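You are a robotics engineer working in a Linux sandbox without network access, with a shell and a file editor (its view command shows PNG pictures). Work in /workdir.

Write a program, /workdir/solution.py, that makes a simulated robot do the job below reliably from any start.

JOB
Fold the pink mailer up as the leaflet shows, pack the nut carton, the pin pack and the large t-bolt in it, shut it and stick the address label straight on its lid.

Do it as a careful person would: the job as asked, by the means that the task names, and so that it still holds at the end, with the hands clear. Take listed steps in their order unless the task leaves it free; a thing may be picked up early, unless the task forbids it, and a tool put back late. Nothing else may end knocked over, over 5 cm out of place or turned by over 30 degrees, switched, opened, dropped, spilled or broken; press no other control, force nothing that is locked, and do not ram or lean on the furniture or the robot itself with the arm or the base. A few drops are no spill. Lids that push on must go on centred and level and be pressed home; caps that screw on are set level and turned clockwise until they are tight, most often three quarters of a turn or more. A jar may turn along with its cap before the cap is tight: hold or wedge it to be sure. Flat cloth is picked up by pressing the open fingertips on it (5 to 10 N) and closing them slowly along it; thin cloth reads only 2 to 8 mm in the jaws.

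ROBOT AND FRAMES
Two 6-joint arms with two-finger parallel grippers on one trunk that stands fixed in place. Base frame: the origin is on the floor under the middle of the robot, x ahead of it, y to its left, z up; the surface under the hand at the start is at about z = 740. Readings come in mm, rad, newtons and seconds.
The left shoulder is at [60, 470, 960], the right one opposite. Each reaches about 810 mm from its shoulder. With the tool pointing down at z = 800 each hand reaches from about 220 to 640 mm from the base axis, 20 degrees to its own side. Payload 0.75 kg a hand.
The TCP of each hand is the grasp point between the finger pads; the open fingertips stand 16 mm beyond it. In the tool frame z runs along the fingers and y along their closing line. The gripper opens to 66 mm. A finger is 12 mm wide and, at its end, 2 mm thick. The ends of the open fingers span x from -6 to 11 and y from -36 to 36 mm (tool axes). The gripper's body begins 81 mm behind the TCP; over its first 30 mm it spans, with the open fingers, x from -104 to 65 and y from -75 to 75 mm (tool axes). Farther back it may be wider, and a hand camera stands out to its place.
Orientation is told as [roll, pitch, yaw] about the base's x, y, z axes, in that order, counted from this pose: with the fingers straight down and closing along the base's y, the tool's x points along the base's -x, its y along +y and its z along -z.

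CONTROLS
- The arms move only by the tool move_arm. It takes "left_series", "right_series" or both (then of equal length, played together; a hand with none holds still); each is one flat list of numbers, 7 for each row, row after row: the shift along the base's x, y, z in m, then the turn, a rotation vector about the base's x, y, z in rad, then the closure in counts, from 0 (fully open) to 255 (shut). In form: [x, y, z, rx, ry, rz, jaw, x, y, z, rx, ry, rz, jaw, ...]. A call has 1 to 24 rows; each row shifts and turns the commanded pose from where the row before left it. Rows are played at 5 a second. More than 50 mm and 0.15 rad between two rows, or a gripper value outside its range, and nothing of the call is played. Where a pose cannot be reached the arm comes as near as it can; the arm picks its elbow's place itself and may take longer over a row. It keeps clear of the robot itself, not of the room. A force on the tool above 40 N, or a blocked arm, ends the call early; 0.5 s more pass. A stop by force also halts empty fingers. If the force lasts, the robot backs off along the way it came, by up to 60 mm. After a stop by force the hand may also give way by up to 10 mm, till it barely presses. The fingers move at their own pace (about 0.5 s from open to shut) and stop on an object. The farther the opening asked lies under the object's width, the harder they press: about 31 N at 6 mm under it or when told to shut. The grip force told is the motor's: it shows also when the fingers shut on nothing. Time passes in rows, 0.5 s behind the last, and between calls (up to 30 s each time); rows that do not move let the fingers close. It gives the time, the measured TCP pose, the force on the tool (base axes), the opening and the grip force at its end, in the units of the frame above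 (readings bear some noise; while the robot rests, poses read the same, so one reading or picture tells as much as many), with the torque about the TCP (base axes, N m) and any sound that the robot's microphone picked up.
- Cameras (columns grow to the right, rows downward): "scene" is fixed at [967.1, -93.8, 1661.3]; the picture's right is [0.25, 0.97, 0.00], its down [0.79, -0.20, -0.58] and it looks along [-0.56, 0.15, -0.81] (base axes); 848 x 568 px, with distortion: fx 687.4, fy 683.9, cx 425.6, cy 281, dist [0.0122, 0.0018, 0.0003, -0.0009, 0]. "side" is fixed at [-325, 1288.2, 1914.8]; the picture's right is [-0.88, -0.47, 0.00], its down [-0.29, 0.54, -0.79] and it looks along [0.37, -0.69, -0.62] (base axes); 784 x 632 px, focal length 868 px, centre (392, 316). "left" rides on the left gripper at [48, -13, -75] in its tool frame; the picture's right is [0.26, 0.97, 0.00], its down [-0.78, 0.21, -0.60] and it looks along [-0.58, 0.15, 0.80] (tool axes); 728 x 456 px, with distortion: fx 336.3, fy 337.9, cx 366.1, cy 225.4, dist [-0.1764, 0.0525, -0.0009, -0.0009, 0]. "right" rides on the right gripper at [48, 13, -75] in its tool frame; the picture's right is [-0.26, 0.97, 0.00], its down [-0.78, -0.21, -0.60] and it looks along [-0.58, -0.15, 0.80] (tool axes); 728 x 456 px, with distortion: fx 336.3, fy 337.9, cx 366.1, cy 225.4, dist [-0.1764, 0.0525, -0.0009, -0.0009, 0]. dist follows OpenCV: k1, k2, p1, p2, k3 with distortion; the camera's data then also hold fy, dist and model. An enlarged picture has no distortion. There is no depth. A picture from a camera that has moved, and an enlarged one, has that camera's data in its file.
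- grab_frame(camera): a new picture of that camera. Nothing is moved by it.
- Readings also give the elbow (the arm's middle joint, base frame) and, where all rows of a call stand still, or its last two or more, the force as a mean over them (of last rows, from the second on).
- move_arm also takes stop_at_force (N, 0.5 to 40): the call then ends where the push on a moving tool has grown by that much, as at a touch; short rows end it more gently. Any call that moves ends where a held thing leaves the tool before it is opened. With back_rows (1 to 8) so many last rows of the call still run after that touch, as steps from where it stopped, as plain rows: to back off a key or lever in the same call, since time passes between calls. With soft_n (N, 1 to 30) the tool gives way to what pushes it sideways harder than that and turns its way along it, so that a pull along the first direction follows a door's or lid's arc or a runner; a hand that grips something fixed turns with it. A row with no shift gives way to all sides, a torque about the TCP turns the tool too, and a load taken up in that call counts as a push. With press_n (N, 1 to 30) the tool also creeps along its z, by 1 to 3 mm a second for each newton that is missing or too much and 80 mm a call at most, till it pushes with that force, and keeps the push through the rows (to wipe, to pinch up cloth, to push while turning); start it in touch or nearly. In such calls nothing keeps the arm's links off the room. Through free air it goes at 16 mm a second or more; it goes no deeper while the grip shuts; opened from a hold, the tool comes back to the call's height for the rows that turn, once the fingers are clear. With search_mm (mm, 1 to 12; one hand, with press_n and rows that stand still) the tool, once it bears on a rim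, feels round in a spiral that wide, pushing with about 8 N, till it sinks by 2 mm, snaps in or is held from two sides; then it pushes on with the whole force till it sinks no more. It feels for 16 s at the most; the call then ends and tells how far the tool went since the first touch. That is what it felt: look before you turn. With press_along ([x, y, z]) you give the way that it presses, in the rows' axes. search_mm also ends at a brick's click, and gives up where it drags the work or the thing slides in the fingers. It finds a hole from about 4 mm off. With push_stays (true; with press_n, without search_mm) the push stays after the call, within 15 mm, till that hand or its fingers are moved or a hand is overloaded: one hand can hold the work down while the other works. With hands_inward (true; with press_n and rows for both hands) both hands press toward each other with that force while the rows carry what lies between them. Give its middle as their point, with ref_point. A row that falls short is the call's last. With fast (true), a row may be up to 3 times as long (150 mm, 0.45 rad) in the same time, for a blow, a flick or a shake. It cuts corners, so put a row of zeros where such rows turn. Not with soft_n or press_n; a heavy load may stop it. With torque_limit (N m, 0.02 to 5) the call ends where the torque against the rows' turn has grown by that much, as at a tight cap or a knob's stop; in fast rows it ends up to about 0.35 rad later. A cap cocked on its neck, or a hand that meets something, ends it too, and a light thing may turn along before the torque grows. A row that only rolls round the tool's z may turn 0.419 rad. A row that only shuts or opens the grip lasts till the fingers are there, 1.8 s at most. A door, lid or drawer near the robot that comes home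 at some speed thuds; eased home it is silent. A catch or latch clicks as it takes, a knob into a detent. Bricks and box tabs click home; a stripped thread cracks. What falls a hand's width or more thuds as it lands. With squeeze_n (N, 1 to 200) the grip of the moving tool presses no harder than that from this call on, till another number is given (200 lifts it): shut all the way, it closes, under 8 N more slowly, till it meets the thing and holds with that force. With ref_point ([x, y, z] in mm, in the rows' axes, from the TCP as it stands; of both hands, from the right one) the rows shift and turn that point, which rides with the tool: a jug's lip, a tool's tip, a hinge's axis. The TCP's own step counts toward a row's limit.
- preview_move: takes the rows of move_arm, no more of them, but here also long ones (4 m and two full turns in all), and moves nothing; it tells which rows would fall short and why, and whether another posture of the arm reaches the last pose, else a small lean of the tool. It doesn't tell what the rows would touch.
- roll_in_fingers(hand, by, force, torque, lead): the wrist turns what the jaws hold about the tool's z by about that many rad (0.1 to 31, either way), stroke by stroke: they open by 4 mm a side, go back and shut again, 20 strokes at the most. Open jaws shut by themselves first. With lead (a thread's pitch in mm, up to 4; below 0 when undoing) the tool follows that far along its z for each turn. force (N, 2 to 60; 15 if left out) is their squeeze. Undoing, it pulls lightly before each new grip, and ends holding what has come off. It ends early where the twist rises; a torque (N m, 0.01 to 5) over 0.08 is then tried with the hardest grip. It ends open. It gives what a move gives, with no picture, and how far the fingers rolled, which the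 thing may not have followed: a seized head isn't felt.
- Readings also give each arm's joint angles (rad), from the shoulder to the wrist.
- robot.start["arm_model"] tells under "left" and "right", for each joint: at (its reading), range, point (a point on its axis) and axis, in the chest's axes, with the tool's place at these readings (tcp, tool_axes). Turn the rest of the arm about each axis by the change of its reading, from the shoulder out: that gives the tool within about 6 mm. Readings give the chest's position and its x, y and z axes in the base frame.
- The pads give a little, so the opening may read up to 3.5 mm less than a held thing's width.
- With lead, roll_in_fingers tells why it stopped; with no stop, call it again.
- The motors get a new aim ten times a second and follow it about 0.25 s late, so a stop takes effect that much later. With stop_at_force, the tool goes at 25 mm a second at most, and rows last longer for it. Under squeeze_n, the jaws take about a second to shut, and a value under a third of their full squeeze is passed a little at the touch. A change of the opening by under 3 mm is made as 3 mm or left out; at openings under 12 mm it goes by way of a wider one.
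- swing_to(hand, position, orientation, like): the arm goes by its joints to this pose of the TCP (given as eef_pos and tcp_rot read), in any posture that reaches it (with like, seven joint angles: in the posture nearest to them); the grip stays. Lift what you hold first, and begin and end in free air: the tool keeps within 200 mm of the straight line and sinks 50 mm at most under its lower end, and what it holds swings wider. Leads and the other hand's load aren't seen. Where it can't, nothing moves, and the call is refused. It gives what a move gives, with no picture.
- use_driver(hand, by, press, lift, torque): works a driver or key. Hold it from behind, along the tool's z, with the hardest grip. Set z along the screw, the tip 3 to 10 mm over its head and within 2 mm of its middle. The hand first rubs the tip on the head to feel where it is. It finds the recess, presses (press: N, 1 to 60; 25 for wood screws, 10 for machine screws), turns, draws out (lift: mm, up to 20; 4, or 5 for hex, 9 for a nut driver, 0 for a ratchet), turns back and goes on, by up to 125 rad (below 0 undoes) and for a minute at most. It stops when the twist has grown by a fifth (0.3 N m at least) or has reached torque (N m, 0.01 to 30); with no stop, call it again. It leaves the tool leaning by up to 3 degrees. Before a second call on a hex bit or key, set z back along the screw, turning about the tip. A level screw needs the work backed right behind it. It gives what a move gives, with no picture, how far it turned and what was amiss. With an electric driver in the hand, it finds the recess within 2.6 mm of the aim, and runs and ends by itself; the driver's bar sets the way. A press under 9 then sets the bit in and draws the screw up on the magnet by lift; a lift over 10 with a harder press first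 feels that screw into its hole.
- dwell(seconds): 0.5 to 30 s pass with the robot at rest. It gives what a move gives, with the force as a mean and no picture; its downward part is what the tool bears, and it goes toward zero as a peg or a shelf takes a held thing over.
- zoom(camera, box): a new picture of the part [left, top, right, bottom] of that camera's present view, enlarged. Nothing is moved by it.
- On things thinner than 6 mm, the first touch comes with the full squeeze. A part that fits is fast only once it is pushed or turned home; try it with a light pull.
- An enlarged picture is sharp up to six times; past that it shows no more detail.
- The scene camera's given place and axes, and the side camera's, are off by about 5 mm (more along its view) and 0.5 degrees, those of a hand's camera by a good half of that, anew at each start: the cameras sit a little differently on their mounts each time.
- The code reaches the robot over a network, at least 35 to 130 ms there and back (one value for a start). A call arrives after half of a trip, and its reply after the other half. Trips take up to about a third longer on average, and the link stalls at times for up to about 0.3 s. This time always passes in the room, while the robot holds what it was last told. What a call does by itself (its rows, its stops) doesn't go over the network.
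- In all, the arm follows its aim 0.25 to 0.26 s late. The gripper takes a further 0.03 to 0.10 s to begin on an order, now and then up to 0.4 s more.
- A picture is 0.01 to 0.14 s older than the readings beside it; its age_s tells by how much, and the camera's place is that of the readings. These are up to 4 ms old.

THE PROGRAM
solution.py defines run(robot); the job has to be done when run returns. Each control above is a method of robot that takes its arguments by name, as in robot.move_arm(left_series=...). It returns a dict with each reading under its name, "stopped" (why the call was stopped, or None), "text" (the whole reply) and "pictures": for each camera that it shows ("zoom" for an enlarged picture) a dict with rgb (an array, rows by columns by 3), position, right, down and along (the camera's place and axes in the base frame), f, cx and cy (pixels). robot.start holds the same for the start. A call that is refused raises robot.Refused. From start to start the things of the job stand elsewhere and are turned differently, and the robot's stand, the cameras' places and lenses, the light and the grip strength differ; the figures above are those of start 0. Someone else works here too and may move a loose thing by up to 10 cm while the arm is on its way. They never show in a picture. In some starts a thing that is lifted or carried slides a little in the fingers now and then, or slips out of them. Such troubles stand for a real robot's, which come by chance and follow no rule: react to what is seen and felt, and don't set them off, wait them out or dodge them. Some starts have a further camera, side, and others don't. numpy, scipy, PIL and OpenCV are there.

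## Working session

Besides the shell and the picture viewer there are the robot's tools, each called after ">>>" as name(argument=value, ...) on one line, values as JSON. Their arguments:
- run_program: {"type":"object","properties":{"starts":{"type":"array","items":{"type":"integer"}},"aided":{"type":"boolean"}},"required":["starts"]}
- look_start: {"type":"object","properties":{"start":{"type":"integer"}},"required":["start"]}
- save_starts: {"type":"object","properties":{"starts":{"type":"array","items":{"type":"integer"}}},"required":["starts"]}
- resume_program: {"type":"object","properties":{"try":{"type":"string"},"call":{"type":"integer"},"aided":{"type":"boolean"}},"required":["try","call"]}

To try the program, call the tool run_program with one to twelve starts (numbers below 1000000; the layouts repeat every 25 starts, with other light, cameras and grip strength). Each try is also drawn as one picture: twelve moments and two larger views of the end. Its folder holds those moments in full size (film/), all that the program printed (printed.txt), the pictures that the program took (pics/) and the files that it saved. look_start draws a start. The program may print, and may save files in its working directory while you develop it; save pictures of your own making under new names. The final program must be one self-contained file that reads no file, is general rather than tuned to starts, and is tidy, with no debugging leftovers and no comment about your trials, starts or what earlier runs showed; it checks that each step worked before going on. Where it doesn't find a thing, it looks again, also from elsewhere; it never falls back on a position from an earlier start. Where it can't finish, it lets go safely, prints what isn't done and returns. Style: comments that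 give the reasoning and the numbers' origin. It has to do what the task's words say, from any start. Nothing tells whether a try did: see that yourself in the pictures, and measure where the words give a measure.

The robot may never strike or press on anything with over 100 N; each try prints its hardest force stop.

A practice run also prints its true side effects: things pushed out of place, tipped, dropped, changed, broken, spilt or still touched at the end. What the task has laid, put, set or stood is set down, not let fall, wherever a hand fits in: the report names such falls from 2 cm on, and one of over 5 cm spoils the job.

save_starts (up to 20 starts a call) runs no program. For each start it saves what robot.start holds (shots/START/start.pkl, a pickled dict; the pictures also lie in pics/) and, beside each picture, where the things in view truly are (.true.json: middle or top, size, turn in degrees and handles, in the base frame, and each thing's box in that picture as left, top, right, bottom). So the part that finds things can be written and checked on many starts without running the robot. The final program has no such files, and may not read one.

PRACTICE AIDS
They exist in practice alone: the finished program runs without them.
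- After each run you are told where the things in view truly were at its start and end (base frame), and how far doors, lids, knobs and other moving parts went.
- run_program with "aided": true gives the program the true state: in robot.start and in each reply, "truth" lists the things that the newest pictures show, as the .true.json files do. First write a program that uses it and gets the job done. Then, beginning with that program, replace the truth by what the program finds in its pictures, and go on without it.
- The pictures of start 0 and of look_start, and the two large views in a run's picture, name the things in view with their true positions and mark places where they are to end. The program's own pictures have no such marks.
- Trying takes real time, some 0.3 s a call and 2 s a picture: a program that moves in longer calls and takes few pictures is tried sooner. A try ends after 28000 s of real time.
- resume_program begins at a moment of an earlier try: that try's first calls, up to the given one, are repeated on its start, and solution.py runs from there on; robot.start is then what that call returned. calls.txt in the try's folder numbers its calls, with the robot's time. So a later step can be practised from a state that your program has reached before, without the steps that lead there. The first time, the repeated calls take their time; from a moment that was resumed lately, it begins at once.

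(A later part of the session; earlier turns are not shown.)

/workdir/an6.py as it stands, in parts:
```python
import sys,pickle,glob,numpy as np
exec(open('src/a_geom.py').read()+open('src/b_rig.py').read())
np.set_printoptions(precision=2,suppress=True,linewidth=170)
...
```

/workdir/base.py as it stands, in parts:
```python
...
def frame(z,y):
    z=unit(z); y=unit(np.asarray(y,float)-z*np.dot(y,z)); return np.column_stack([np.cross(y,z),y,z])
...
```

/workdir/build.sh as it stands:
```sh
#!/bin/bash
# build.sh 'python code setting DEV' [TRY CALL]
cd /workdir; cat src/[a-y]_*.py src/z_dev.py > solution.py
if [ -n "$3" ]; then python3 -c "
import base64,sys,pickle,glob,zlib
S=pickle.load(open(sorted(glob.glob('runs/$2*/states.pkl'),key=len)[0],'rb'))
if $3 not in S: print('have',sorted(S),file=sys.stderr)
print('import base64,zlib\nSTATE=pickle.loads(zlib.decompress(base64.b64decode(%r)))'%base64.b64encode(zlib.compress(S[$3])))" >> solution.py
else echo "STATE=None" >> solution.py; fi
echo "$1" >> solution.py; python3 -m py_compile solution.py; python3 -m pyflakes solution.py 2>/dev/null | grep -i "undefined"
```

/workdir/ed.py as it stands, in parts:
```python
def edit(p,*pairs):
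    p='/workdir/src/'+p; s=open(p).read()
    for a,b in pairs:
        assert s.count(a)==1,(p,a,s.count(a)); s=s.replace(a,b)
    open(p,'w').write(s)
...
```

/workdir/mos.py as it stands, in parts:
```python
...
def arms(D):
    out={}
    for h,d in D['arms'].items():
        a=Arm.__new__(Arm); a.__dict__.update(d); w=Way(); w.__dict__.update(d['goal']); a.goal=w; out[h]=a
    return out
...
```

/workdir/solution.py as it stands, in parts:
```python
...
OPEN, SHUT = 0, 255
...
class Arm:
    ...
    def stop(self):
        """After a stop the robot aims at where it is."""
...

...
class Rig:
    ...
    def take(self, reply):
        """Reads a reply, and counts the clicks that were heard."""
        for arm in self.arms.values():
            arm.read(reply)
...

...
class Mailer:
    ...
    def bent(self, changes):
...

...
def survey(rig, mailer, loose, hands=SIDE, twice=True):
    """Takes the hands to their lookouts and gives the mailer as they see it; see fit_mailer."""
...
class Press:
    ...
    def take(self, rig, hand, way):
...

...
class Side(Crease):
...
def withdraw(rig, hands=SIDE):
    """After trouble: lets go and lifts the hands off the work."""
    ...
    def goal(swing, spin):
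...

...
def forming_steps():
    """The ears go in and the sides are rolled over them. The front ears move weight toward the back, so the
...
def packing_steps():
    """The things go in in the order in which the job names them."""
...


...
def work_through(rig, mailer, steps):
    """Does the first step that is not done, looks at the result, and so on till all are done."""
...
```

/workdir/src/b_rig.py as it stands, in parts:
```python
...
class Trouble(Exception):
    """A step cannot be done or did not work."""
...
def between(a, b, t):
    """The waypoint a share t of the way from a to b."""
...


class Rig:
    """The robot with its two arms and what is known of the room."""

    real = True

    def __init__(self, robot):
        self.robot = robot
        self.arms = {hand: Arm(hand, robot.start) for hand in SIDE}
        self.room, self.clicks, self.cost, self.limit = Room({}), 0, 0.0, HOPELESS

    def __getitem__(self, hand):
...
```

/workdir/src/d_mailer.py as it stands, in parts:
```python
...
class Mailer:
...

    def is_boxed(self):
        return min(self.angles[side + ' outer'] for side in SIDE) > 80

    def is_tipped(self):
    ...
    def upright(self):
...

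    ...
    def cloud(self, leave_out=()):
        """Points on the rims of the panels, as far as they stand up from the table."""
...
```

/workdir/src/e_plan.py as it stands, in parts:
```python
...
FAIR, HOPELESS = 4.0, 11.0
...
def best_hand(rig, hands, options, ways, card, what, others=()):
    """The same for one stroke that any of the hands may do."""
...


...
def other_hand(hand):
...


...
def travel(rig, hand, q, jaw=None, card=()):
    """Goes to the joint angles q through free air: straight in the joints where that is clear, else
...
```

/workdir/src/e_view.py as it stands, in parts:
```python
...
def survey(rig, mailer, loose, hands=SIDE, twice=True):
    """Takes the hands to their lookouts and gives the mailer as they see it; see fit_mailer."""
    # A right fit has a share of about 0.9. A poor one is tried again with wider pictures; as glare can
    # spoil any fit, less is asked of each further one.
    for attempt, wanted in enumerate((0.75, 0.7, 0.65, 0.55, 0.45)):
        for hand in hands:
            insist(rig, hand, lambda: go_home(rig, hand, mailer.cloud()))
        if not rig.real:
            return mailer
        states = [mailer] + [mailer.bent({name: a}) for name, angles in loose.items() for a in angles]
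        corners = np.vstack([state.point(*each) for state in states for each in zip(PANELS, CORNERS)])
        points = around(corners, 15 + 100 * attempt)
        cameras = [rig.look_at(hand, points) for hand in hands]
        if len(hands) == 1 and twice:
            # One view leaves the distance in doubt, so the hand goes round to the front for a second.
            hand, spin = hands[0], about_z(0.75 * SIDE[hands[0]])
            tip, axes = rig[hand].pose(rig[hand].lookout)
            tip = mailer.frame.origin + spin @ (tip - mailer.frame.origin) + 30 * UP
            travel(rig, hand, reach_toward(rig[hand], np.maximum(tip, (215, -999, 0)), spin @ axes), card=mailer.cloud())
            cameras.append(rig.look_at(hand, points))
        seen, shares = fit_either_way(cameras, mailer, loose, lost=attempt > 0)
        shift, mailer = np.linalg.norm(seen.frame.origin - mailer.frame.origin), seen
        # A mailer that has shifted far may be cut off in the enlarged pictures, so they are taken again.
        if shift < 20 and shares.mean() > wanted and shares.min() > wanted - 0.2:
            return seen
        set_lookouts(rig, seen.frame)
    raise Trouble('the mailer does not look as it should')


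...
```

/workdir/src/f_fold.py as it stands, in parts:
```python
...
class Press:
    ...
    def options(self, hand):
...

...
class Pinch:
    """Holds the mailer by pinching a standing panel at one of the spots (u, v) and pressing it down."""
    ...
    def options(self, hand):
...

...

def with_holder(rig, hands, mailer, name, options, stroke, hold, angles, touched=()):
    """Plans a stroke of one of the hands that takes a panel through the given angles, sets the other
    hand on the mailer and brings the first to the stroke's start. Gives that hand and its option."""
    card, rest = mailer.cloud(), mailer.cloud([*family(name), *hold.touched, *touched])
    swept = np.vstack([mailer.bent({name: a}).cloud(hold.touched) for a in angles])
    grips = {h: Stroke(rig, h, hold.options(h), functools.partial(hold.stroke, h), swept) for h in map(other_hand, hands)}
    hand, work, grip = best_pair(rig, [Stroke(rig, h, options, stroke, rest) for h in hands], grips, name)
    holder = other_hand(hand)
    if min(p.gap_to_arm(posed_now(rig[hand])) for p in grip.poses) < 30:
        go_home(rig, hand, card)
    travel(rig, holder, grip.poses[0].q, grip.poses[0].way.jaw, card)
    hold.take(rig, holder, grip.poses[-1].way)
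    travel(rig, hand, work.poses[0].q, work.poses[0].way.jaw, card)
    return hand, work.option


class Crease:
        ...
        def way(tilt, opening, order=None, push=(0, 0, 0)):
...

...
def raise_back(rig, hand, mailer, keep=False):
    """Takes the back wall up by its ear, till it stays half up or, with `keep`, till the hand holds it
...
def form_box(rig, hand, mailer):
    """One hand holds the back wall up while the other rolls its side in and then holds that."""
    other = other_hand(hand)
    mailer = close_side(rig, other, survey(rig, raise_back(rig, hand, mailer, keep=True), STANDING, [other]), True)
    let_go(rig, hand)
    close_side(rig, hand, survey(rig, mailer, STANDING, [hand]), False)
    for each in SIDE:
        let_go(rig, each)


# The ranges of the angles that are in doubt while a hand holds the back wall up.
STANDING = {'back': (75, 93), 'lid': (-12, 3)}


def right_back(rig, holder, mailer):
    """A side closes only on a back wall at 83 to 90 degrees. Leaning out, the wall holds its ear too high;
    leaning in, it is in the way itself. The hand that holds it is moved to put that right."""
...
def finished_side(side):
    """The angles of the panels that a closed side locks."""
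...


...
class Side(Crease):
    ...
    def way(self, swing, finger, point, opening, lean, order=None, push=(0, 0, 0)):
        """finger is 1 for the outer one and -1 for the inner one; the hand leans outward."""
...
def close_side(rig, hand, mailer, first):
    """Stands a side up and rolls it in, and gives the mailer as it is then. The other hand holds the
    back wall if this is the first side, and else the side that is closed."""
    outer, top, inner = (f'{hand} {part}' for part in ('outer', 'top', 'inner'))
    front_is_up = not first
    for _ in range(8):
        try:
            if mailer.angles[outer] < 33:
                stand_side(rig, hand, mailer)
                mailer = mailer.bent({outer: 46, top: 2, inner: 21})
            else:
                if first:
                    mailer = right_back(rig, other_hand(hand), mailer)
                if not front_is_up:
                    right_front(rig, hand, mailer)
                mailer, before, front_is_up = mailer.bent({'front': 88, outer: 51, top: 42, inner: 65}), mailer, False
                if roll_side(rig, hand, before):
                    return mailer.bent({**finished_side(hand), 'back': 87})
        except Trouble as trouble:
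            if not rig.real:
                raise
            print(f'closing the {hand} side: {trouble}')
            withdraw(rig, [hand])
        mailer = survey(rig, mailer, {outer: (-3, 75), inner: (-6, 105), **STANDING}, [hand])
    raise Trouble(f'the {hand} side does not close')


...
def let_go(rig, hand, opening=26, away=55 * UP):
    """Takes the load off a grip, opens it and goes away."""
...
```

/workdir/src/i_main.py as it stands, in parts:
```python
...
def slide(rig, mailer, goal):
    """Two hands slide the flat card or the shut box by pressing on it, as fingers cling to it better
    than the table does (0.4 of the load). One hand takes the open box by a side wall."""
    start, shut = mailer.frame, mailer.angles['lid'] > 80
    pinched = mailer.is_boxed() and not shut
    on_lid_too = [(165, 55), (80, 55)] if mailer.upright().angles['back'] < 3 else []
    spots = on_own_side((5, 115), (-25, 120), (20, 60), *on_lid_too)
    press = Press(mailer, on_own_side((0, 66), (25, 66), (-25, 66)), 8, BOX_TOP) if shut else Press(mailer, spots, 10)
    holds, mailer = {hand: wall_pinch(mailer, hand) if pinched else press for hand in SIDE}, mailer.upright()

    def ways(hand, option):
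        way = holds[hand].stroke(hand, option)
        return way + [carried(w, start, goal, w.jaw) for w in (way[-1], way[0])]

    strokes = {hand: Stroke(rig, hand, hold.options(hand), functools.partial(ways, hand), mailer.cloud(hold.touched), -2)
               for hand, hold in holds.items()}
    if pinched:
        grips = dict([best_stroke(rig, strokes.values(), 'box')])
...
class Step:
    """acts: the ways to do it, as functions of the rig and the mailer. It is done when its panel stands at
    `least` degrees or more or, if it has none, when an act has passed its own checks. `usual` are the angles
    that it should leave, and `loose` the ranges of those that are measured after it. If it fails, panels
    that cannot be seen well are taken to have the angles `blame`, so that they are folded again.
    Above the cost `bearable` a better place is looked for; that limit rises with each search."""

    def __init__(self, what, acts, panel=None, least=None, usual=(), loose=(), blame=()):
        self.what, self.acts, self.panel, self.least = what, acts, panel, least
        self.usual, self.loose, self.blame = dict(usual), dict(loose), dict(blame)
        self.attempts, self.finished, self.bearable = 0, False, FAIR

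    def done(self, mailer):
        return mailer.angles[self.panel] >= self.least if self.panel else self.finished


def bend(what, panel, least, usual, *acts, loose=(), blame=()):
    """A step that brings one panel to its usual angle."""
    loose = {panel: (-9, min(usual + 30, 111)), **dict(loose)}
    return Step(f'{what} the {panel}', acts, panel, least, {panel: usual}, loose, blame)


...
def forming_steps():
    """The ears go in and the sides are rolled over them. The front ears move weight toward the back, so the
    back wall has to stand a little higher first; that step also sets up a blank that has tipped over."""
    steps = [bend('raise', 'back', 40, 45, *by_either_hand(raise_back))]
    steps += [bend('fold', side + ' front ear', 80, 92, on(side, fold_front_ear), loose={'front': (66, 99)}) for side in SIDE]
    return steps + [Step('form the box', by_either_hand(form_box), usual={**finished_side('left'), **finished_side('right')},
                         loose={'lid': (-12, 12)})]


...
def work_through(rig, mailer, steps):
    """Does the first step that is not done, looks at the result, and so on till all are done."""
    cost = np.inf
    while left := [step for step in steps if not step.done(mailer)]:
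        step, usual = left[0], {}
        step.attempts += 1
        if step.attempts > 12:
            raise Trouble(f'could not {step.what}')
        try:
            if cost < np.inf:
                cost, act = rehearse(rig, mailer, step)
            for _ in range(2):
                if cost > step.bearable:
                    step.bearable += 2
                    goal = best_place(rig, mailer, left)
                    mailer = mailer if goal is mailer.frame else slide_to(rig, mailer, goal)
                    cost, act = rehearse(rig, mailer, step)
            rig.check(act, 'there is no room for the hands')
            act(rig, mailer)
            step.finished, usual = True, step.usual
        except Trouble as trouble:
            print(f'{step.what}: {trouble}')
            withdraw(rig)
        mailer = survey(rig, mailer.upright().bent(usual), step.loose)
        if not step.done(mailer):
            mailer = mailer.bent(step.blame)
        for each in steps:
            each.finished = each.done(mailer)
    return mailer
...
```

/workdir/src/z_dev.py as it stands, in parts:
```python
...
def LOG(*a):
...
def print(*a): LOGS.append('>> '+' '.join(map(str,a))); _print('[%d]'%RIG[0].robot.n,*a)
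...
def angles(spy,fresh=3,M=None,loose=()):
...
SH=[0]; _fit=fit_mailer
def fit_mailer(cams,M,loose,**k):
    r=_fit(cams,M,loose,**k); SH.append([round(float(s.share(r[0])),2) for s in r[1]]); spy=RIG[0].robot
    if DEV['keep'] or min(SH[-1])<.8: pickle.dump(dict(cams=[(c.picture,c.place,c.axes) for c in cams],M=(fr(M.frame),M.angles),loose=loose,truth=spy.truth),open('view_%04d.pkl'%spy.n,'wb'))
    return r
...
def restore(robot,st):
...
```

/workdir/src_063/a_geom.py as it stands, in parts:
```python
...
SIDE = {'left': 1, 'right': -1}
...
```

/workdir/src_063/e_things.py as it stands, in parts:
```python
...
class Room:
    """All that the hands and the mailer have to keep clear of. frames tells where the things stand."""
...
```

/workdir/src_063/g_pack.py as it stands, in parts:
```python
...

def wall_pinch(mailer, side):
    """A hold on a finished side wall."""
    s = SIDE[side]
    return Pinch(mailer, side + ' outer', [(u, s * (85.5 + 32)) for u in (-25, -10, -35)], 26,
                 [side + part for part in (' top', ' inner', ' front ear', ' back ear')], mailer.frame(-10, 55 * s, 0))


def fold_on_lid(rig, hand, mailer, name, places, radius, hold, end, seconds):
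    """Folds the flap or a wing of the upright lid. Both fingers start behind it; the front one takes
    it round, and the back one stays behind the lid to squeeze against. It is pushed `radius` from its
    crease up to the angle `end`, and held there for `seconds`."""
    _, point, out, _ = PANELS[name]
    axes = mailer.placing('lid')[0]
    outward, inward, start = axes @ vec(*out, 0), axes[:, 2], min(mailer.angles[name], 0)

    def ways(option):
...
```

```bash
cd /workdir; sed -n 605,620p runs/063_start74*/calls.txt | cut -c1-100; cat > dev_tip.txt <<'EOF'
def _tip(robot):
    rig,M=restore(robot,STATE); robot.n=611; rig.take(robot.start)
    for a in rig.arms.values(): a.stop(); a.goal.jaw=OPEN; a.refused=[]
    stages=[forming_steps(),packing_steps()]
    M=survey(rig,M.bent({'right front ear':92}),{'right front ear':(-9,111),'front':(66,99)})
    LOG('angles',M.angles)
    try:
        for steps in stages: M=work_through(rig,M,steps)
    except Trouble as t: print('giving up',t); withdraw(rig)
DEV.update(run=_tip,stop='pack',snap=('take','raise_back'),cams=('scene',),mm=200,max=1000)
DEV['in']='raise'
EOF
./build.sh "$(cat dev_tip.txt)" 063_start74 592; tail -c 700 solution.py
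```

```text
605 1157.8 s move_arm
606 1159.1 s move_arm
607 1164.6 s move_arm
608 1167.5 s move_arm
609 1168.7 s move_arm
610 1171.5 s move_arm
611 1172.6 s move_arm
612 1172.6 s zoom
613 1172.7 s zoom
614 1174.3 s zoom
615 1174.3 s zoom
616 1177.4 s zoom
617 1177.5 s zoom
618 1180.5 s zoom
619 1180.6 s zoom
620 1183.5 s zoom
blvjXuo25wBVRdfsH3Rj9etV6HvPLmsHyDq7rUwaZeW8dR3xmXWdjux7+/qzT/DbmnaCiQezWzlKVsK+Zq1q2WV2Jw0mvtUa6x1sqP+4knaOMW0f6izPuB7tQk0QI/8LRqi4oA==')))
def _tip(robot):
    rig,M=restore(robot,STATE); robot.n=611; rig.take(robot.start)
    for a in rig.arms.values(): a.stop(); a.goal.jaw=OPEN; a.refused=[]
    stages=[forming_steps(),packing_steps()]
    M=survey(rig,M.bent({'right front ear':92}),{'right front ear':(-9,111),'front':(66,99)})
    LOG('angles',M.angles)
    try:
        for steps in stages: M=work_through(rig,M,steps)
    except Trouble as t: print('giving up',t); withdraw(rig)
DEV.update(run=_tip,stop='pack',snap=('take','raise_back'),cams=('scene',),mm=200,max=1000)
DEV['in']='raise'
```

>>> resume_program(try="063_start74", call=611, aided=true)

```text
start 74: the program crashed; ended at 1173 s after 4 calls; force stops 1, the hardest at 41 N; side effects: none; picture: runs/066_start74/film.png
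truly, at the start (base frame, mm): pink mailer middle [325.0, -203.0, 741.0], turned -117.0 degrees; nut carton middle [419.0, 157.0, 760.0], turned 174.0 degrees; pink mailer inside top [328.0, -205.0, 742.0], turned -117.0 degrees; pin pack middle [489.0, 153.0, 761.0], turned 174.0 degrees; large t-bolt middle [350.0, 164.0, 760.0], turned 174.0 degrees; address label middle [399.0, -450.0, 815.0], turned -125.0 degrees; pink mailer right back ear middle [349.0, -335.0, 741.0], turned to 0.0 degrees (shut 90.0, open 0.0); pink mailer back wall middle [399.0, -240.0, 741.0], turned to -0.0 degrees (shut 90.0, open 0.0); pink mailer right outer wall middle [273.0, -306.0, 741.0], turned to -0.0 degrees (shut 90.0, open 0.0); pink mailer right wall top middle [259.0, -334.0, 741.0], turned to 0.0 degrees (shut 90.0, open 0.0); pink mailer right lid wing middle [428.0, -365.0, 741.0], turned to 0.0 degrees (shut 90.0, open 0.0); pink mailer lid middle [471.0, -276.0, 741.0], turned to -0.0 degrees (shut 90.0, open 0.0); pink mailer right inner wall middle [246.0, -361.0, 741.0], turned to 0.0 degrees (shut 90.0, open 0.0); pink mailer right front ear middle [205.0, -262.0, 741.0], turned to -0.0 degrees (shut 90.0, open 0.0); pink mailer front wall middle [251.0, -166.0, 741.0], turned to 0.0 degrees (shut 90.0, open 0.0); pink mailer left back ear middle [445.0, -143.0, 741.0], turned to 0.0 degrees (shut 90.0, open 0.0)
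truly, at the end (base frame, mm): pink mailer middle [364.0, -110.0, 768.0], turned -58.0 degrees; nut carton middle [419.0, 157.0, 760.0], turned 174.0 degrees; pink mailer inside top [367.0, -108.0, 767.0], turned -58.0 degrees; pin pack middle [489.0, 153.0, 761.0], turned 174.0 degrees; large t-bolt middle [350.0, 164.0, 760.0], turned 174.0 degrees; address label middle [399.0, -450.0, 815.0], turned -125.0 degrees; pink mailer right front ear middle [395.0, -187.0, 814.0], turned to 93.4 degrees (shut 90.0, open 0.0); pink mailer left inner wall middle [273.0, 41.0, 775.0], turned to 15.0 degrees (shut 90.0, open 0.0); sample board middle [419.0, 157.0, 749.0], turned 174.0 degrees; pink mailer left wall top middle [286.0, 14.0, 769.0], turned to 0.2 degrees (shut 90.0, open 0.0); pink mailer right inner wall middle [462.0, -256.0, 777.0], turned to 17.9 degrees (shut 90.0, open 0.0); pink mailer left front ear middle [307.0, -48.0, 814.0], turned to 92.1 degrees (shut 90.0, open 0.0); pink mailer left back ear middle [379.0, -1.0, 767.0], turned to 89.8 degrees (shut 90.0, open 0.0); pink mailer right wall top middle [442.0, -234.0, 769.0], turned to 0.7 degrees (shut 90.0, open 0.0); pink mailer left outer wall middle [302.0, -13.0, 768.0], turned to 0.5 degrees (shut 90.0, open 0.0); pink mailer left lid wing middle [444.0, 58.0, 751.0], turned to 0.8 degrees (shut 90.0, open 0.0)
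truly, parts that move: pink mailer right back ear turns from 90 (shut) to 0 (open) degrees: 0 at the start, -0.1 to 172 on the way, 93.8 at the end; pink mailer back wall turns from 90 (shut) to 0 (open) degrees: -0 at the start, -0.4 to 79 on the way, 35.8 at the end; pink mailer right outer wall turns from 90 (shut) to 0 (open) degrees: -0 at the start, -0.1 to 1.9 on the way, 0.3 at the end; pink mailer right wall top turns from 90 (shut) to 0 (open) degrees: 0 at the start, 0 to 5.5 on the way, 0.7 at the end; pink mailer right lid wing turns from 90 (shut) to 0 (open) degrees: 0 at the start, 0 to 0.7 on the way, 0.6 at the end; pink mailer lid turns from 90 (shut) to 0 (open) degrees: -0 at the start, -0.3 to 0.3 on the way, -0.3 at the end; pink mailer right inner wall turns from 90 (shut) to 0 (open) degrees: 0 at the start, 0 to 44.1 on the way, 17.9 at the end; pink mailer right front ear turns from 90 (shut) to 0 (open) degrees: -0 at the start, -30 to 172 on the way, 93.4 at the end
end: call 615 t 0 cpu 0 retries [] last None
Traceback (most recent call last):
  File "solution.py", line 3036, in run
    try: (DEV.get('run') or (resumed if STATE else _run))(robot)
         ~~~~~~~~~~~~~~~~~~~~~~~~~~~~~~~~~~~~~~~~~~~~~~~~^^^^^^^
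  File "solution.py", line 3047, in _tip
    M=survey(rig,M.bent({'right front ear':92}),{'right front ear':(-9,111),'front':(66,99)})
  File "solution.py", line 2956, in g
    r=f(rig,*a,**k)
  File "solution.py", line 1498, in survey
    seen, shares = fit_either_way(cameras, mailer, loose, lost=attempt > 0)
                   ~~~~~~~~~~~~~~^^^^^^^^^^^^^^^^^^^^^^^^^^^^^^^^^^^^^^^^^^
  File "solution.py", line 866, in fit_either_way
    upright, back = fit(mailer, loose), mailer.angles['back']
                    ~~~^^^^^^^^^^^^^^^
  File "solution.py", line 862, in fit
    seen, sights = fit_mailer(cameras, state, ranges, lost)
                   ~~~~~~~~~~^^^^^^^^^^^^^^^^^^^^^^^^^^^^^^
TypeError: fit_mailer() takes 3 positional arguments but 4 were given
```

```bash
cd /workdir; sed -i 's/^def fit_mailer(cams,M,loose,\*\*k):/def fit_mailer(cams,M,loose,*a,**k):/; s/r=_fit(cams,M,loose,\*\*k)/r=_fit(cams,M,loose,*a,**k)/' src/z_dev.py; grep -n "_fit(" src/z_dev.py | cut -c1-120; ./build.sh "$(cat dev_tip.txt)" 063_start74 592
```

```text
69:    r=_fit(cams,M,loose,*a,**k); SH.append([round(float(s.share(r[0])),2) for s in r[1]]); spy=RIG[0].robot
```

>>> resume_program(try="063_start74", call=611, aided=true)

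```text
start 74: the program ran to its end; ended at 1615 s after 208 calls; force stops 0; side effects: none; picture: runs/067_start74/film.png
truly, at the start (base frame, mm): pink mailer middle [325.0, -203.0, 741.0], turned -117.0 degrees; nut carton middle [419.0, 157.0, 760.0], turned 174.0 degrees; pink mailer inside top [328.0, -205.0, 742.0], turned -117.0 degrees; pin pack middle [489.0, 153.0, 761.0], turned 174.0 degrees; large t-bolt middle [350.0, 164.0, 760.0], turned 174.0 degrees; address label middle [399.0, -450.0, 815.0], turned -125.0 degrees; pink mailer right back ear middle [349.0, -335.0, 741.0], turned to 0.0 degrees (shut 90.0, open 0.0); pink mailer back wall middle [399.0, -240.0, 741.0], turned to -0.0 degrees (shut 90.0, open 0.0); pink mailer right outer wall middle [273.0, -306.0, 741.0], turned to -0.0 degrees (shut 90.0, open 0.0); pink mailer right wall top middle [259.0, -334.0, 741.0], turned to 0.0 degrees (shut 90.0, open 0.0); pink mailer right lid wing middle [428.0, -365.0, 741.0], turned to 0.0 degrees (shut 90.0, open 0.0); pink mailer lid middle [471.0, -276.0, 741.0], turned to -0.0 degrees (shut 90.0, open 0.0); pink mailer right inner wall middle [246.0, -361.0, 741.0], turned to 0.0 degrees (shut 90.0, open 0.0); pink mailer right front ear middle [205.0, -262.0, 741.0], turned to -0.0 degrees (shut 90.0, open 0.0); pink mailer front wall middle [251.0, -166.0, 741.0], turned to 0.0 degrees (shut 90.0, open 0.0); pink mailer left back ear middle [445.0, -143.0, 741.0], turned to 0.0 degrees (shut 90.0, open 0.0)
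truly, at the end (base frame, mm): pink mailer middle [361.0, -35.0, 741.0], turned -98.0 degrees; nut carton middle [419.0, 157.0, 760.0], turned 174.0 degrees; pink mailer inside top [365.0, -35.0, 742.0], turned -98.0 degrees; pin pack middle [489.0, 153.0, 761.0], turned 174.0 degrees; large t-bolt middle [350.0, 164.0, 760.0], turned 174.0 degrees; address label middle [399.0, -450.0, 815.0], turned -125.0 degrees; pink mailer right lid wing middle [401.0, -141.0, 853.0], turned to 0.6 degrees (shut 90.0, open 0.0); pink mailer left lid wing middle [431.0, 55.0, 853.0], turned to -1.0 degrees (shut 90.0, open 0.0); pink mailer right wall top middle [349.0, -117.0, 799.0], turned to 89.1 degrees (shut 90.0, open 0.0); pink mailer left wall top middle [373.0, 48.0, 799.0], turned to 88.8 degrees (shut 90.0, open 0.0); sample board middle [419.0, 157.0, 749.0], turned 174.0 degrees; pink mailer tuck flap middle [417.0, -43.0, 930.0], turned to 0.2 degrees (shut 90.0, open 0.0); pink mailer right outer wall middle [348.0, -120.0, 770.0], turned to 89.6 degrees (shut 90.0, open 0.0); pink mailer right inner wall middle [349.0, -115.0, 771.0], turned to 91.3 degrees (shut 90.0, open 0.0); pink mailer left front ear middle [343.0, 53.0, 769.0], turned to 89.5 degrees (shut 90.0, open 0.0); pink mailer right back ear middle [379.0, -122.0, 769.0], turned to 89.5 degrees (shut 90.0, open 0.0)
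truly, parts that move: pink mailer right back ear turns from 90 (shut) to 0 (open) degrees: 0 at the start, 0 to 93.8 on the way, 89.5 at the end; pink mailer back wall turns from 90 (shut) to 0 (open) degrees: -0 at the start, -0 to 92.1 on the way, 89.2 at the end; pink mailer right outer wall turns from 90 (shut) to 0 (open) degrees: -0 at the start, -0 to 90.5 on the way, 89.6 at the end; pink mailer right wall top turns from 90 (shut) to 0 (open) degrees: 0 at the start, 0 to 102.8 on the way, 89.1 at the end; pink mailer right lid wing turns from 90 (shut) to 0 (open) degrees: 0 at the start, 0 to 0.6 on the way, 0.6 at the end; pink mailer lid turns from 90 (shut) to 0 (open) degrees: -0 at the start, -0.7 to -0 on the way, -0.4 at the end; pink mailer right inner wall turns from 90 (shut) to 0 (open) degrees: 0 at the start, 0 to 105.9 on the way, 91.3 at the end; pink mailer right front ear turns from 90 (shut) to 0 (open) degrees: -0 at the start, -0 to 93.4 on the way, 89.5 at the end
end: call 819 t 1615 cpu 56 retries [] last form the box
```

```bash
cd /workdir; cat runs/067_start74/log.txt | cut -c1-200
```

```text
 615    0s seen (358.2 -110.8 32.9) true (364.0 -110.0 32.0) t31 front=78/? lfe=96/92 lbe=96/89 rfe=92/93 sh [0.96, 0.94]
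angles {'base': np.float64(30.2299593151118), 'front': np.float64(78.17421330866428), 'back': 0, 'lid': 0.0, 'flap': 0.0, 'left front ear': np.float64(96.03572018409004), 'left back ear': np.float64(9
  PLACE [ 380. -110.] -32 edge 135.0 cpu 31
     plan mailer l ([5.0, 115.0, 0.35, 0.45, 4.71], 0.1) ([5.0, -115.0, 0.15, 0.0, 4.71], 0.0)
 634 1238s seen (368.6 -114.1 6.0) true (369.0 -117.0 5.0) t0 lfe=96/92 lbe=96/89 sh [0.96, 0.98]
     plan mailer l ([-25.0, 120.0, 0.35, 0.45, 3.14], 0.3) ([5.0, -115.0, 0.15, 0.0, 4.71], 0.0)
 653 1272s seen (382.7 -115.3 -25.4) true (383.0 -119.0 -26.0) t0 lfe=96/92 rbe=99/93 sh [0.98, 0.94]
     plan mailer l ([-25.0, 120.0, 0.35, 0.0, 0.0], 0.3) ([5.0, -115.0, 0.15, -0.45, 4.71], 0.1)
 672 1307s seen (380.8 -111.6 -30.2) true (380.0 -116.0 -31.0) t0 lfe=96/92 rbe=99/93 sh [0.97, 0.91]
 672 == raise the back 1
     plan back r ([-8, 44, -1], 1.6) ([-10.0, 110.0, 0.35, 0.0, 0.0], 0.3)
 675     take 1673 true (380.0 -116.0 -31.0) t0 front=77 back=35 li=15 rfe=93 l dP [-5.4  4.5 -5.5] F [-5.  6.  2.] op 0.0
 678     take 1675 true (380.0 -116.0 -31.0) t0 front=77 back=35 li=15 l dP [ 1.1  0.1 -0.7] F [-3.  2. 23.] op 0.0
 681     raise_back 1962 true (380.0 -116.0 -31.0) t0 back=35 li=15 rbe=93 r dP [-1.4 -3.2 -2.7] F [1. 0. 4.] op 25.8
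 685     raise_back 1964 true (382.0 -116.0 -30.0) t0 back=35 li=15 r dP [-2.  -3.6 -0.6] F [5. 2. 0.] op 1.0
 687     raise_back 1965 true (382.0 -116.0 -30.0) t0 li=15 rfe=93 r dP [-0.6 -4.3 -1.5] F [-6. -6.  4.] op 1.0
 690     raise_back 1975 true (383.0 -117.0 -30.0) t0 back=56 li=15 rfe=93 r dP [ 0.6 -3.2  0.5] F [-3. -2. -2.] op 1.0
 695 1343s seen (383.9 -113.0 -29.5) true (383.0 -117.0 -30.0) t0 back=43/43 lfe=96/92 lbe=96/89 sh [0.98]
 701 1352s seen (382.9 -111.4 -29.1) true (383.0 -116.0 -30.0) t0 back=42/? lfe=96/92 rbe=99/91 sh [0.96, 0.98]
 701 == form the box 1
     plan back r ([-3.24, 44.0, -1.0], 0.3) ([-10.0, 110.0, 0.35, 0.0, 0.0], 0.3)
 718 1385s seen (385.4 -113.6 -28.4) true (385.0 -115.0 -29.0) t0 back=89/92 lid=3/0 lbe=96/89 rbe=99/90 sh [0.93, 0.91]
     plan left wall l ([0.3, 1.0], 3.4)
 731 1419s seen (387.2 -112.3 -29.1) true (387.0 -114.0 -30.0) t0 back=89/92 lid=3/0 lo=45/? li=16/? rbe=99/89 sh [0.93, 0.9]
     plan front l ([60.0, 0.4, 3.14], 0.3)
     plan left wall l ([0.4, 1.0], 1.8)
   ! call 740 stopped in row 20 (left hand): the held thing left the tool; the commanded pose is now the measured one
   ! call 747 heard: click, click
 757 1479s seen (388.3 -108.1 -29.4) true (387.0 -112.0 -30.0) t0 back=86/88 lid=3/0 sh [0.97, 0.96]
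     plan right wall r ([0.1, 1.0], 1.0)
 769 1514s seen (389.5 -106.8 -29.4) true (390.0 -110.0 -30.0) t0 back=86/88 lid=3/0 ro=41/? ri=18/? sh [0.93, 0.92]
     plan right wall r ([0.1, 1.0], 2.9)
   ! call 774 stopped in row 19 (right hand): the held thing left the tool; the commanded pose is now the measured one
   ! call 779 heard: click, click
 792 1560s seen (391.3 -106.1 -29.2) true (390.0 -108.0 -30.0) t0 lid=-1/? sh [0.95, 0.97]
  PLACE [360. -30.] -8 edge 135.0 cpu 55
 806 1592s seen (380.1 -70.2 -19.8) true (381.0 -75.0 -20.0) t0 sh [0.93, 0.94]
 819 1615s seen (360.2 -29.3 -8.0) true (361.0 -35.0 -8.0) t0 sh [0.9, 0.94]
```

View /workdir/runs/067_start74/film.png

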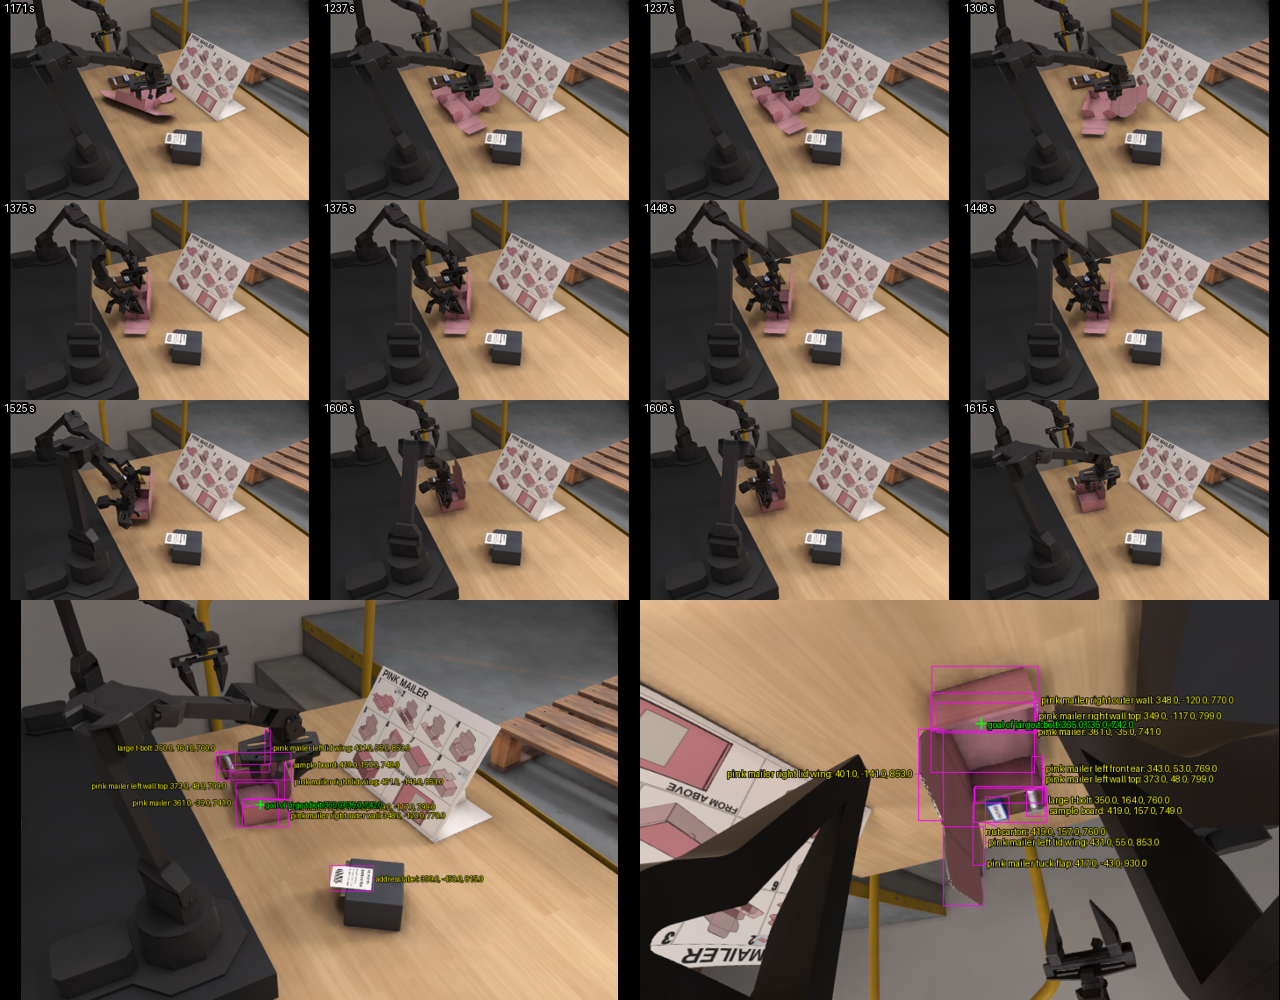

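```bash
cd /workdir; cat ed.py; cp -r src src_067; sed -n 150,267p src/e_plan.py
```

```text
def edit(p,*pairs):
    p='/workdir/src/'+p; s=open(p).read()
    for a,b in pairs:
        assert s.count(a)==1,(p,a,s.count(a)); s=s.replace(a,b)
    open(p,'w').write(s)
def between(p,a,b,new):
    """replace from a up to (not including) b; b None = to the end"""
    p='/workdir/src/'+p; s=open(p).read(); i=s.index(a); j=len(s) if b is None else s.index(b,i)
    open(p,'w').write(s[:i]+new+s[j:])

    def judge(self, cost, option):
        poses, posture = follow(self.rig[self.hand], self.ways(option)) or ([], np.inf)
        cost += posture
        # The first 36 points are the fingers, which may touch the table.
        for weight, wanted, gaps in ((8, 15, (p.points[36:, 2].min() - TABLE for p in poses)),
                                     (2, 8, (p.gap_to(self.card) for p in poses[:self.moves])),
                                     (8, 15, (p.gap_to(self.rig.room.points) for p in poses))):
            if cost < HOPELESS:
                cost += weight * lack(min(gaps), wanted)
        return Choice(cost, option, poses)

    def best(self, others=(), count=1, limit=HOPELESS):
        """The cheapest choices, with cost added for coming near the given poses of the other arm."""
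        best = []
        for i, (cost, option) in enumerate(self.options):
            if cost >= limit:
                break
            alone = self.known[i] = self.known.get(i) or self.judge(cost, option)
            cost = alone.cost
            for mine, other in ((mine, other) for mine in alone.poses[::-1] for other in others):
                if cost >= limit:
                    break
                cost = max(cost, alone.cost + 8 * lack(mine.gap_to_arm(other), 25))
            if cost < limit:
                best = sorted(best + [Choice(cost, option, alone.poses)], key=lambda c: c.cost)[:count]
                limit = best[-1].cost if len(best) == count else limit
        return best


def best_stroke(rig, strokes, what, others=()):
    """The hand of the cheapest of the strokes, and how it is done."""
    plans = [(stroke.hand, plan) for stroke in strokes for plan in stroke.best(others, 1, rig.limit)]
    if not plans:
        raise Trouble(f'the hands cannot get at the {what}')
    hand, plan = min(plans, key=lambda each: each[1].cost)
    rig.cost = max(rig.cost, plan.cost)
    return hand, plan


def best_hand(rig, hands, options, ways, card, what, others=()):
    """The same for one stroke that any of the hands may do."""
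    return best_stroke(rig, [Stroke(rig, hand, options, ways, card) for hand in hands], what, others)


def best_pair(rig, firsts, seconds, what):
    """The cheapest way to do one of the strokes `firsts` while the other hand does its stroke in `seconds`."""
    best, limit = None, rig.limit
    for hand, first in sorted(((s.hand, c) for s in firsts for c in s.best((), 8, limit)), key=lambda each: each[1].cost):
        for second in seconds[other_hand(hand)].best(first.poses, 1, limit - first.cost - 0.1):
            best, limit = (hand, first, second), first.cost + second.cost
    if best is None:
        raise Trouble(f'the hands cannot get at the {what}')
    rig.cost = max(rig.cost, limit)
    return best


def other_hand(hand):
    return 'left' if hand == 'right' else 'right'


def is_easy(q):
    """The arm is aimed up to 20 mm beyond where it comes to rest, so elbow and wrist need some spare."""
    return q is not None and q[2] > 0.72 and 0.3 < q[4] < 1.95 and (q > JOINT_MIN + 0.1).all() and (q < JOINT_MAX - 0.1).all()


def travel(rig, hand, q, jaw=None, card=()):
    """Goes to the joint angles q through free air: straight in the joints where that is clear, else
    by way of higher places."""
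    arm, other = rig[hand], posed_now(rig[other_hand(hand)])
    jaw = arm.goal.jaw if jaw is None else jaw
    start = arm.joints_for(arm.goal.tip, arm.goal.axes, arm.q)
    start = arm.q if start is None else start

    def raised(q, by):
        tip, axes = arm.pose(q)
        for share, inward in ((1, 0.3), (1, 0.7), (1, 1.2), (0.6, 1.2)):
            up = arm.joints_for(tip + share * by * (UP + inward * unit((shoulder(hand) - tip) * (0.3, 1, 0))), axes, q)
            if is_easy(up):
                return up
        return q

    def poses_on(corners):
        poses = []
        for a, b in zip(corners, corners[1:]):
            (p0, a0), (p1, a1) = arm.pose(a), arm.pose(b)
            count = int(max(np.linalg.norm(p1 - p0) / 30, (np.abs(b - a) * (19, 19, 14, 9, 9, 9)).max())) + 1
            poses += [Posed(arm, Way(*arm.pose(x), jaw), x) for x in np.linspace(a, b, count + 1)[1:]]
        return poses

    def gaps(p):
        return vec(p.points[:, 2].min() - TABLE, p.gap_to(rig.room.points), p.gap_to_arm(other) - 10, p.gap_to(card) + 8,
                   believed_gap(hand, p.q))

    # 20 mm are wanted all round, but no more than there is at the two ends.
    wanted = np.minimum(20, np.minimum(*[gaps(Posed(arm, Way(*arm.pose(x), jaw), x)) for x in (start, q)]) - 2)
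    routes = [[], [raised(start, 50), raised(q, 50)], [raised(start, 120), raised(q, 120)],
              [raised(start, 100), arm.lookout, raised(q, 100)], [raised(start, 190), raised(q, 190)]]
    best = None
    for route in routes:
        poses = poses_on([start, *route, q])
        spare = min((gaps(p) - wanted).min() for p in poses)
        if best is None or spare > best[0]:
            best = spare, poses
        if spare >= 0:
            break
    if best[0] < -12:
        raise Trouble(f'there is no clear way for the {hand} hand')
    rig.move({hand: [p.way for p in best[1]]}, step=48)


def go_home(rig, hand, card=()):
    """Takes a hand to its lookout and opens it."""
    q = rig[hand].lookout
    if np.abs(q - rig[hand].q).max() > 0.1:
        travel(rig, hand, q, card=card)
    if rig[hand].goal.jaw != OPEN:
        rig.move({hand: Way(jaw=OPEN)}, rest=2)
```

```bash
cd /workdir; cat > /tmp/e.py <<'EOF'
from ed import *
edit('b_rig.py',
('''    """The robot with its two arms and what is known of the room."""
''','''    """The robot with its two arms, what is known of the room, and the mailer as it was last `seen`."""
'''),
('''        self.room, self.clicks, self.cost, self.limit = Room({}), 0, 0.0, HOPELESS
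''','''        self.room, self.seen, self.clicks, self.cost, self.limit = Room({}), None, 0, 0.0, HOPELESS
'''))
edit('d_mailer.py',
('''    def is_boxed(self):
        return min(self.angles[side + ' outer'] for side in SIDE) > 80
''','''    def closed_sides(self):
        return [side for side in SIDE if self.angles[side + ' outer'] > 80]

    def is_boxed(self):
        return len(self.closed_sides()) == 2
'''))
edit('e_view.py',
('''wanted - 0.2:
            return seen
''','''wanted - 0.2:
            rig.seen = seen
            return seen
'''))
edit('f_fold.py',
('''    """One hand holds the back wall up while the other rolls its side in and then holds that."""
    other = other_hand(hand)
    mailer = close_side(rig, other, survey(rig, raise_back(rig, hand, mailer, keep=True), STANDING, [other]), True)
    let_go(rig, hand)
''','''    """One hand holds the back wall up while the other rolls its side in and then holds that.
    After trouble, that side may be closed already."""
    other = other_hand(hand)
    if hand in mailer.closed_sides():
        raise Trouble(f'the {hand} side is closed already')
    if other in mailer.closed_sides():
        hold = wall_pinch(mailer, other)
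        _, plan = best_hand(rig, [other], hold.options(other), functools.partial(hold.stroke, other),
                            mailer.cloud(hold.touched), 'box')
        travel(rig, other, plan.poses[0].q, plan.poses[0].way.jaw, mailer.cloud())
        hold.take(rig, other, plan.poses[-1].way)
    else:
        mailer = close_side(rig, other, survey(rig, raise_back(rig, hand, mailer, keep=True), STANDING, [other]), True)
        let_go(rig, hand)
'''),
('''                    return mailer.bent({**finished_side(hand), 'back': 87})
''','''                    rig.seen = mailer.bent({**finished_side(hand), 'back': 87})
                    return rig.seen
'''),
('''def with_holder(rig''','''def wall_pinch(mailer, side):
    """A hold on a finished side wall."""
    s = SIDE[side]
    return Pinch(mailer, side + ' outer', [(u, s * (85.5 + 32)) for u in (-25, -10, -35)], 26,
                 [side + part for part in (' top', ' inner', ' front ear', ' back ear')], mailer.frame(-10, 55 * s, 0))


def with_holder(rig'''))
between('g_pack.py','def wall_pinch(','def fold_on_lid','')
edit('i_main.py',
('''    pinched = mailer.is_boxed() and not shut
''','''    pinched = {} if shut else {hand: wall_pinch(mailer, hand) for hand in mailer.closed_sides()}
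'''),
('''    holds, mailer = {hand: wall_pinch(mailer, hand) if pinched else press for hand in SIDE}, mailer.upright()
''','''    holds, mailer = pinched or dict.fromkeys(SIDE, press), mailer.upright()
'''),
('''    that it should leave, and `loose` the ranges of those that are measured after it. If it fails, panels
    that cannot be seen well are taken to have the angles `blame`, so that they are folded again.
''','''    that it should leave, `loose` the ranges of those that are measured after it, and `doubt` those of further
    ones after trouble. If it fails, panels that cannot be seen well are taken to have the angles `blame`, so
    that they are folded again.
'''),
('''usual=(), loose=(), blame=()):
        self.what''','''usual=(), loose=(), doubt=(), blame=()):
        self.what'''),
('''        self.usual, self.loose, self.blame = dict(usual), dict(loose), dict(blame)
''','''        self.usual, self.loose, self.doubt, self.blame = dict(usual), dict(loose), dict(doubt), dict(blame)
'''),
('''{panel: usual}, loose, blame)''','''{panel: usual}, loose, blame=blame)'''),
('''                         loose={'lid': (-12, 12)})]''','''                         loose={'lid': (-12, 12)}, doubt={'back': (30, 93)})]'''),
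('''        step, usual = left[0], {}
''','''        step, rig.seen = left[0], mailer
'''),
('''            step.finished, usual = True, step.usual
''','''            step.finished, mailer, loose = True, mailer.upright().bent(step.usual), step.loose
'''),
('''            withdraw(rig)
        mailer = survey(rig, mailer.upright().bent(usual), step.loose)
''','''            withdraw(rig)
            mailer, loose = rig.seen.upright(), {**step.doubt, **step.loose}
        mailer = survey(rig, mailer, loose)
'''))
EOF
PYTHONPATH=$PYTHONPATH:/workdir python /tmp/e.py; sed -n '/^def work_through/,/^def run/p' src/i_main.py
```

```text
def work_through(rig, mailer, steps):
    """Does the first step that is not done, looks at the result, and so on till all are done."""
    cost = np.inf
    while left := [step for step in steps if not step.done(mailer)]:
        step, rig.seen = left[0], mailer
        step.attempts += 1
        if step.attempts > 12:
            raise Trouble(f'could not {step.what}')
        try:
            if cost < np.inf:
                cost, act = rehearse(rig, mailer, step)
            for _ in range(2):
                if cost > step.bearable:
                    step.bearable += 2
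                    goal = best_place(rig, mailer, left)
                    mailer = mailer if goal is mailer.frame else slide_to(rig, mailer, goal)
                    cost, act = rehearse(rig, mailer, step)
            rig.check(act, 'there is no room for the hands')
            act(rig, mailer)
            step.finished, mailer, loose = True, mailer.upright().bent(step.usual), step.loose
        except Trouble as trouble:
            print(f'{step.what}: {trouble}')
            withdraw(rig)
            mailer, loose = rig.seen.upright(), {**step.doubt, **step.loose}
        mailer = survey(rig, mailer, loose)
        if not step.done(mailer):
            mailer = mailer.bent(step.blame)
        for each in steps:
            each.finished = each.done(mailer)
    return mailer


def run(robot):
```

```bash
cd /workdir; cat > /tmp/e.py <<'EOF'
from ed import *
edit('f_fold.py',
('''    After trouble, that side may be closed already."""
    other = other_hand(hand)
    if hand in mailer.closed_sides():
        raise Trouble(f'the {hand} side is closed already')
    if other in mailer.closed_sides():
''','''    After trouble, a side may be closed already."""
    other, closed = other_hand(hand), mailer.closed_sides()
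    if mailer.is_boxed():
        return
    if hand in closed:
        raise Trouble(f'the {hand} side is closed already')
    if closed:
'''))
EOF
PYTHONPATH=$PYTHONPATH:/workdir python /tmp/e.py
cat > dev_half.txt <<'EOF'
_rs=roll_side; _n=[0]; _cs=close_side
class Inj(Exception): pass
def roll_side(rig,hand,M):
    if rig.real:
        _n[0]+=1
        if _n[0] in (1,3): raise Inj
    return _rs(rig,hand,M)
def close_side(*a):
    try: return _cs(*a)
    except Inj: raise Trouble('injected')
EOF
./build.sh "$(cat dev_tip.txt dev_half.txt; echo "DEV.update(max=1150,snap=())")" 063_start74 592; tail -3 solution.py
```

```text
    try: return _cs(*a)
    except Inj: raise Trouble('injected')
DEV.update(max=1150,snap=())
```

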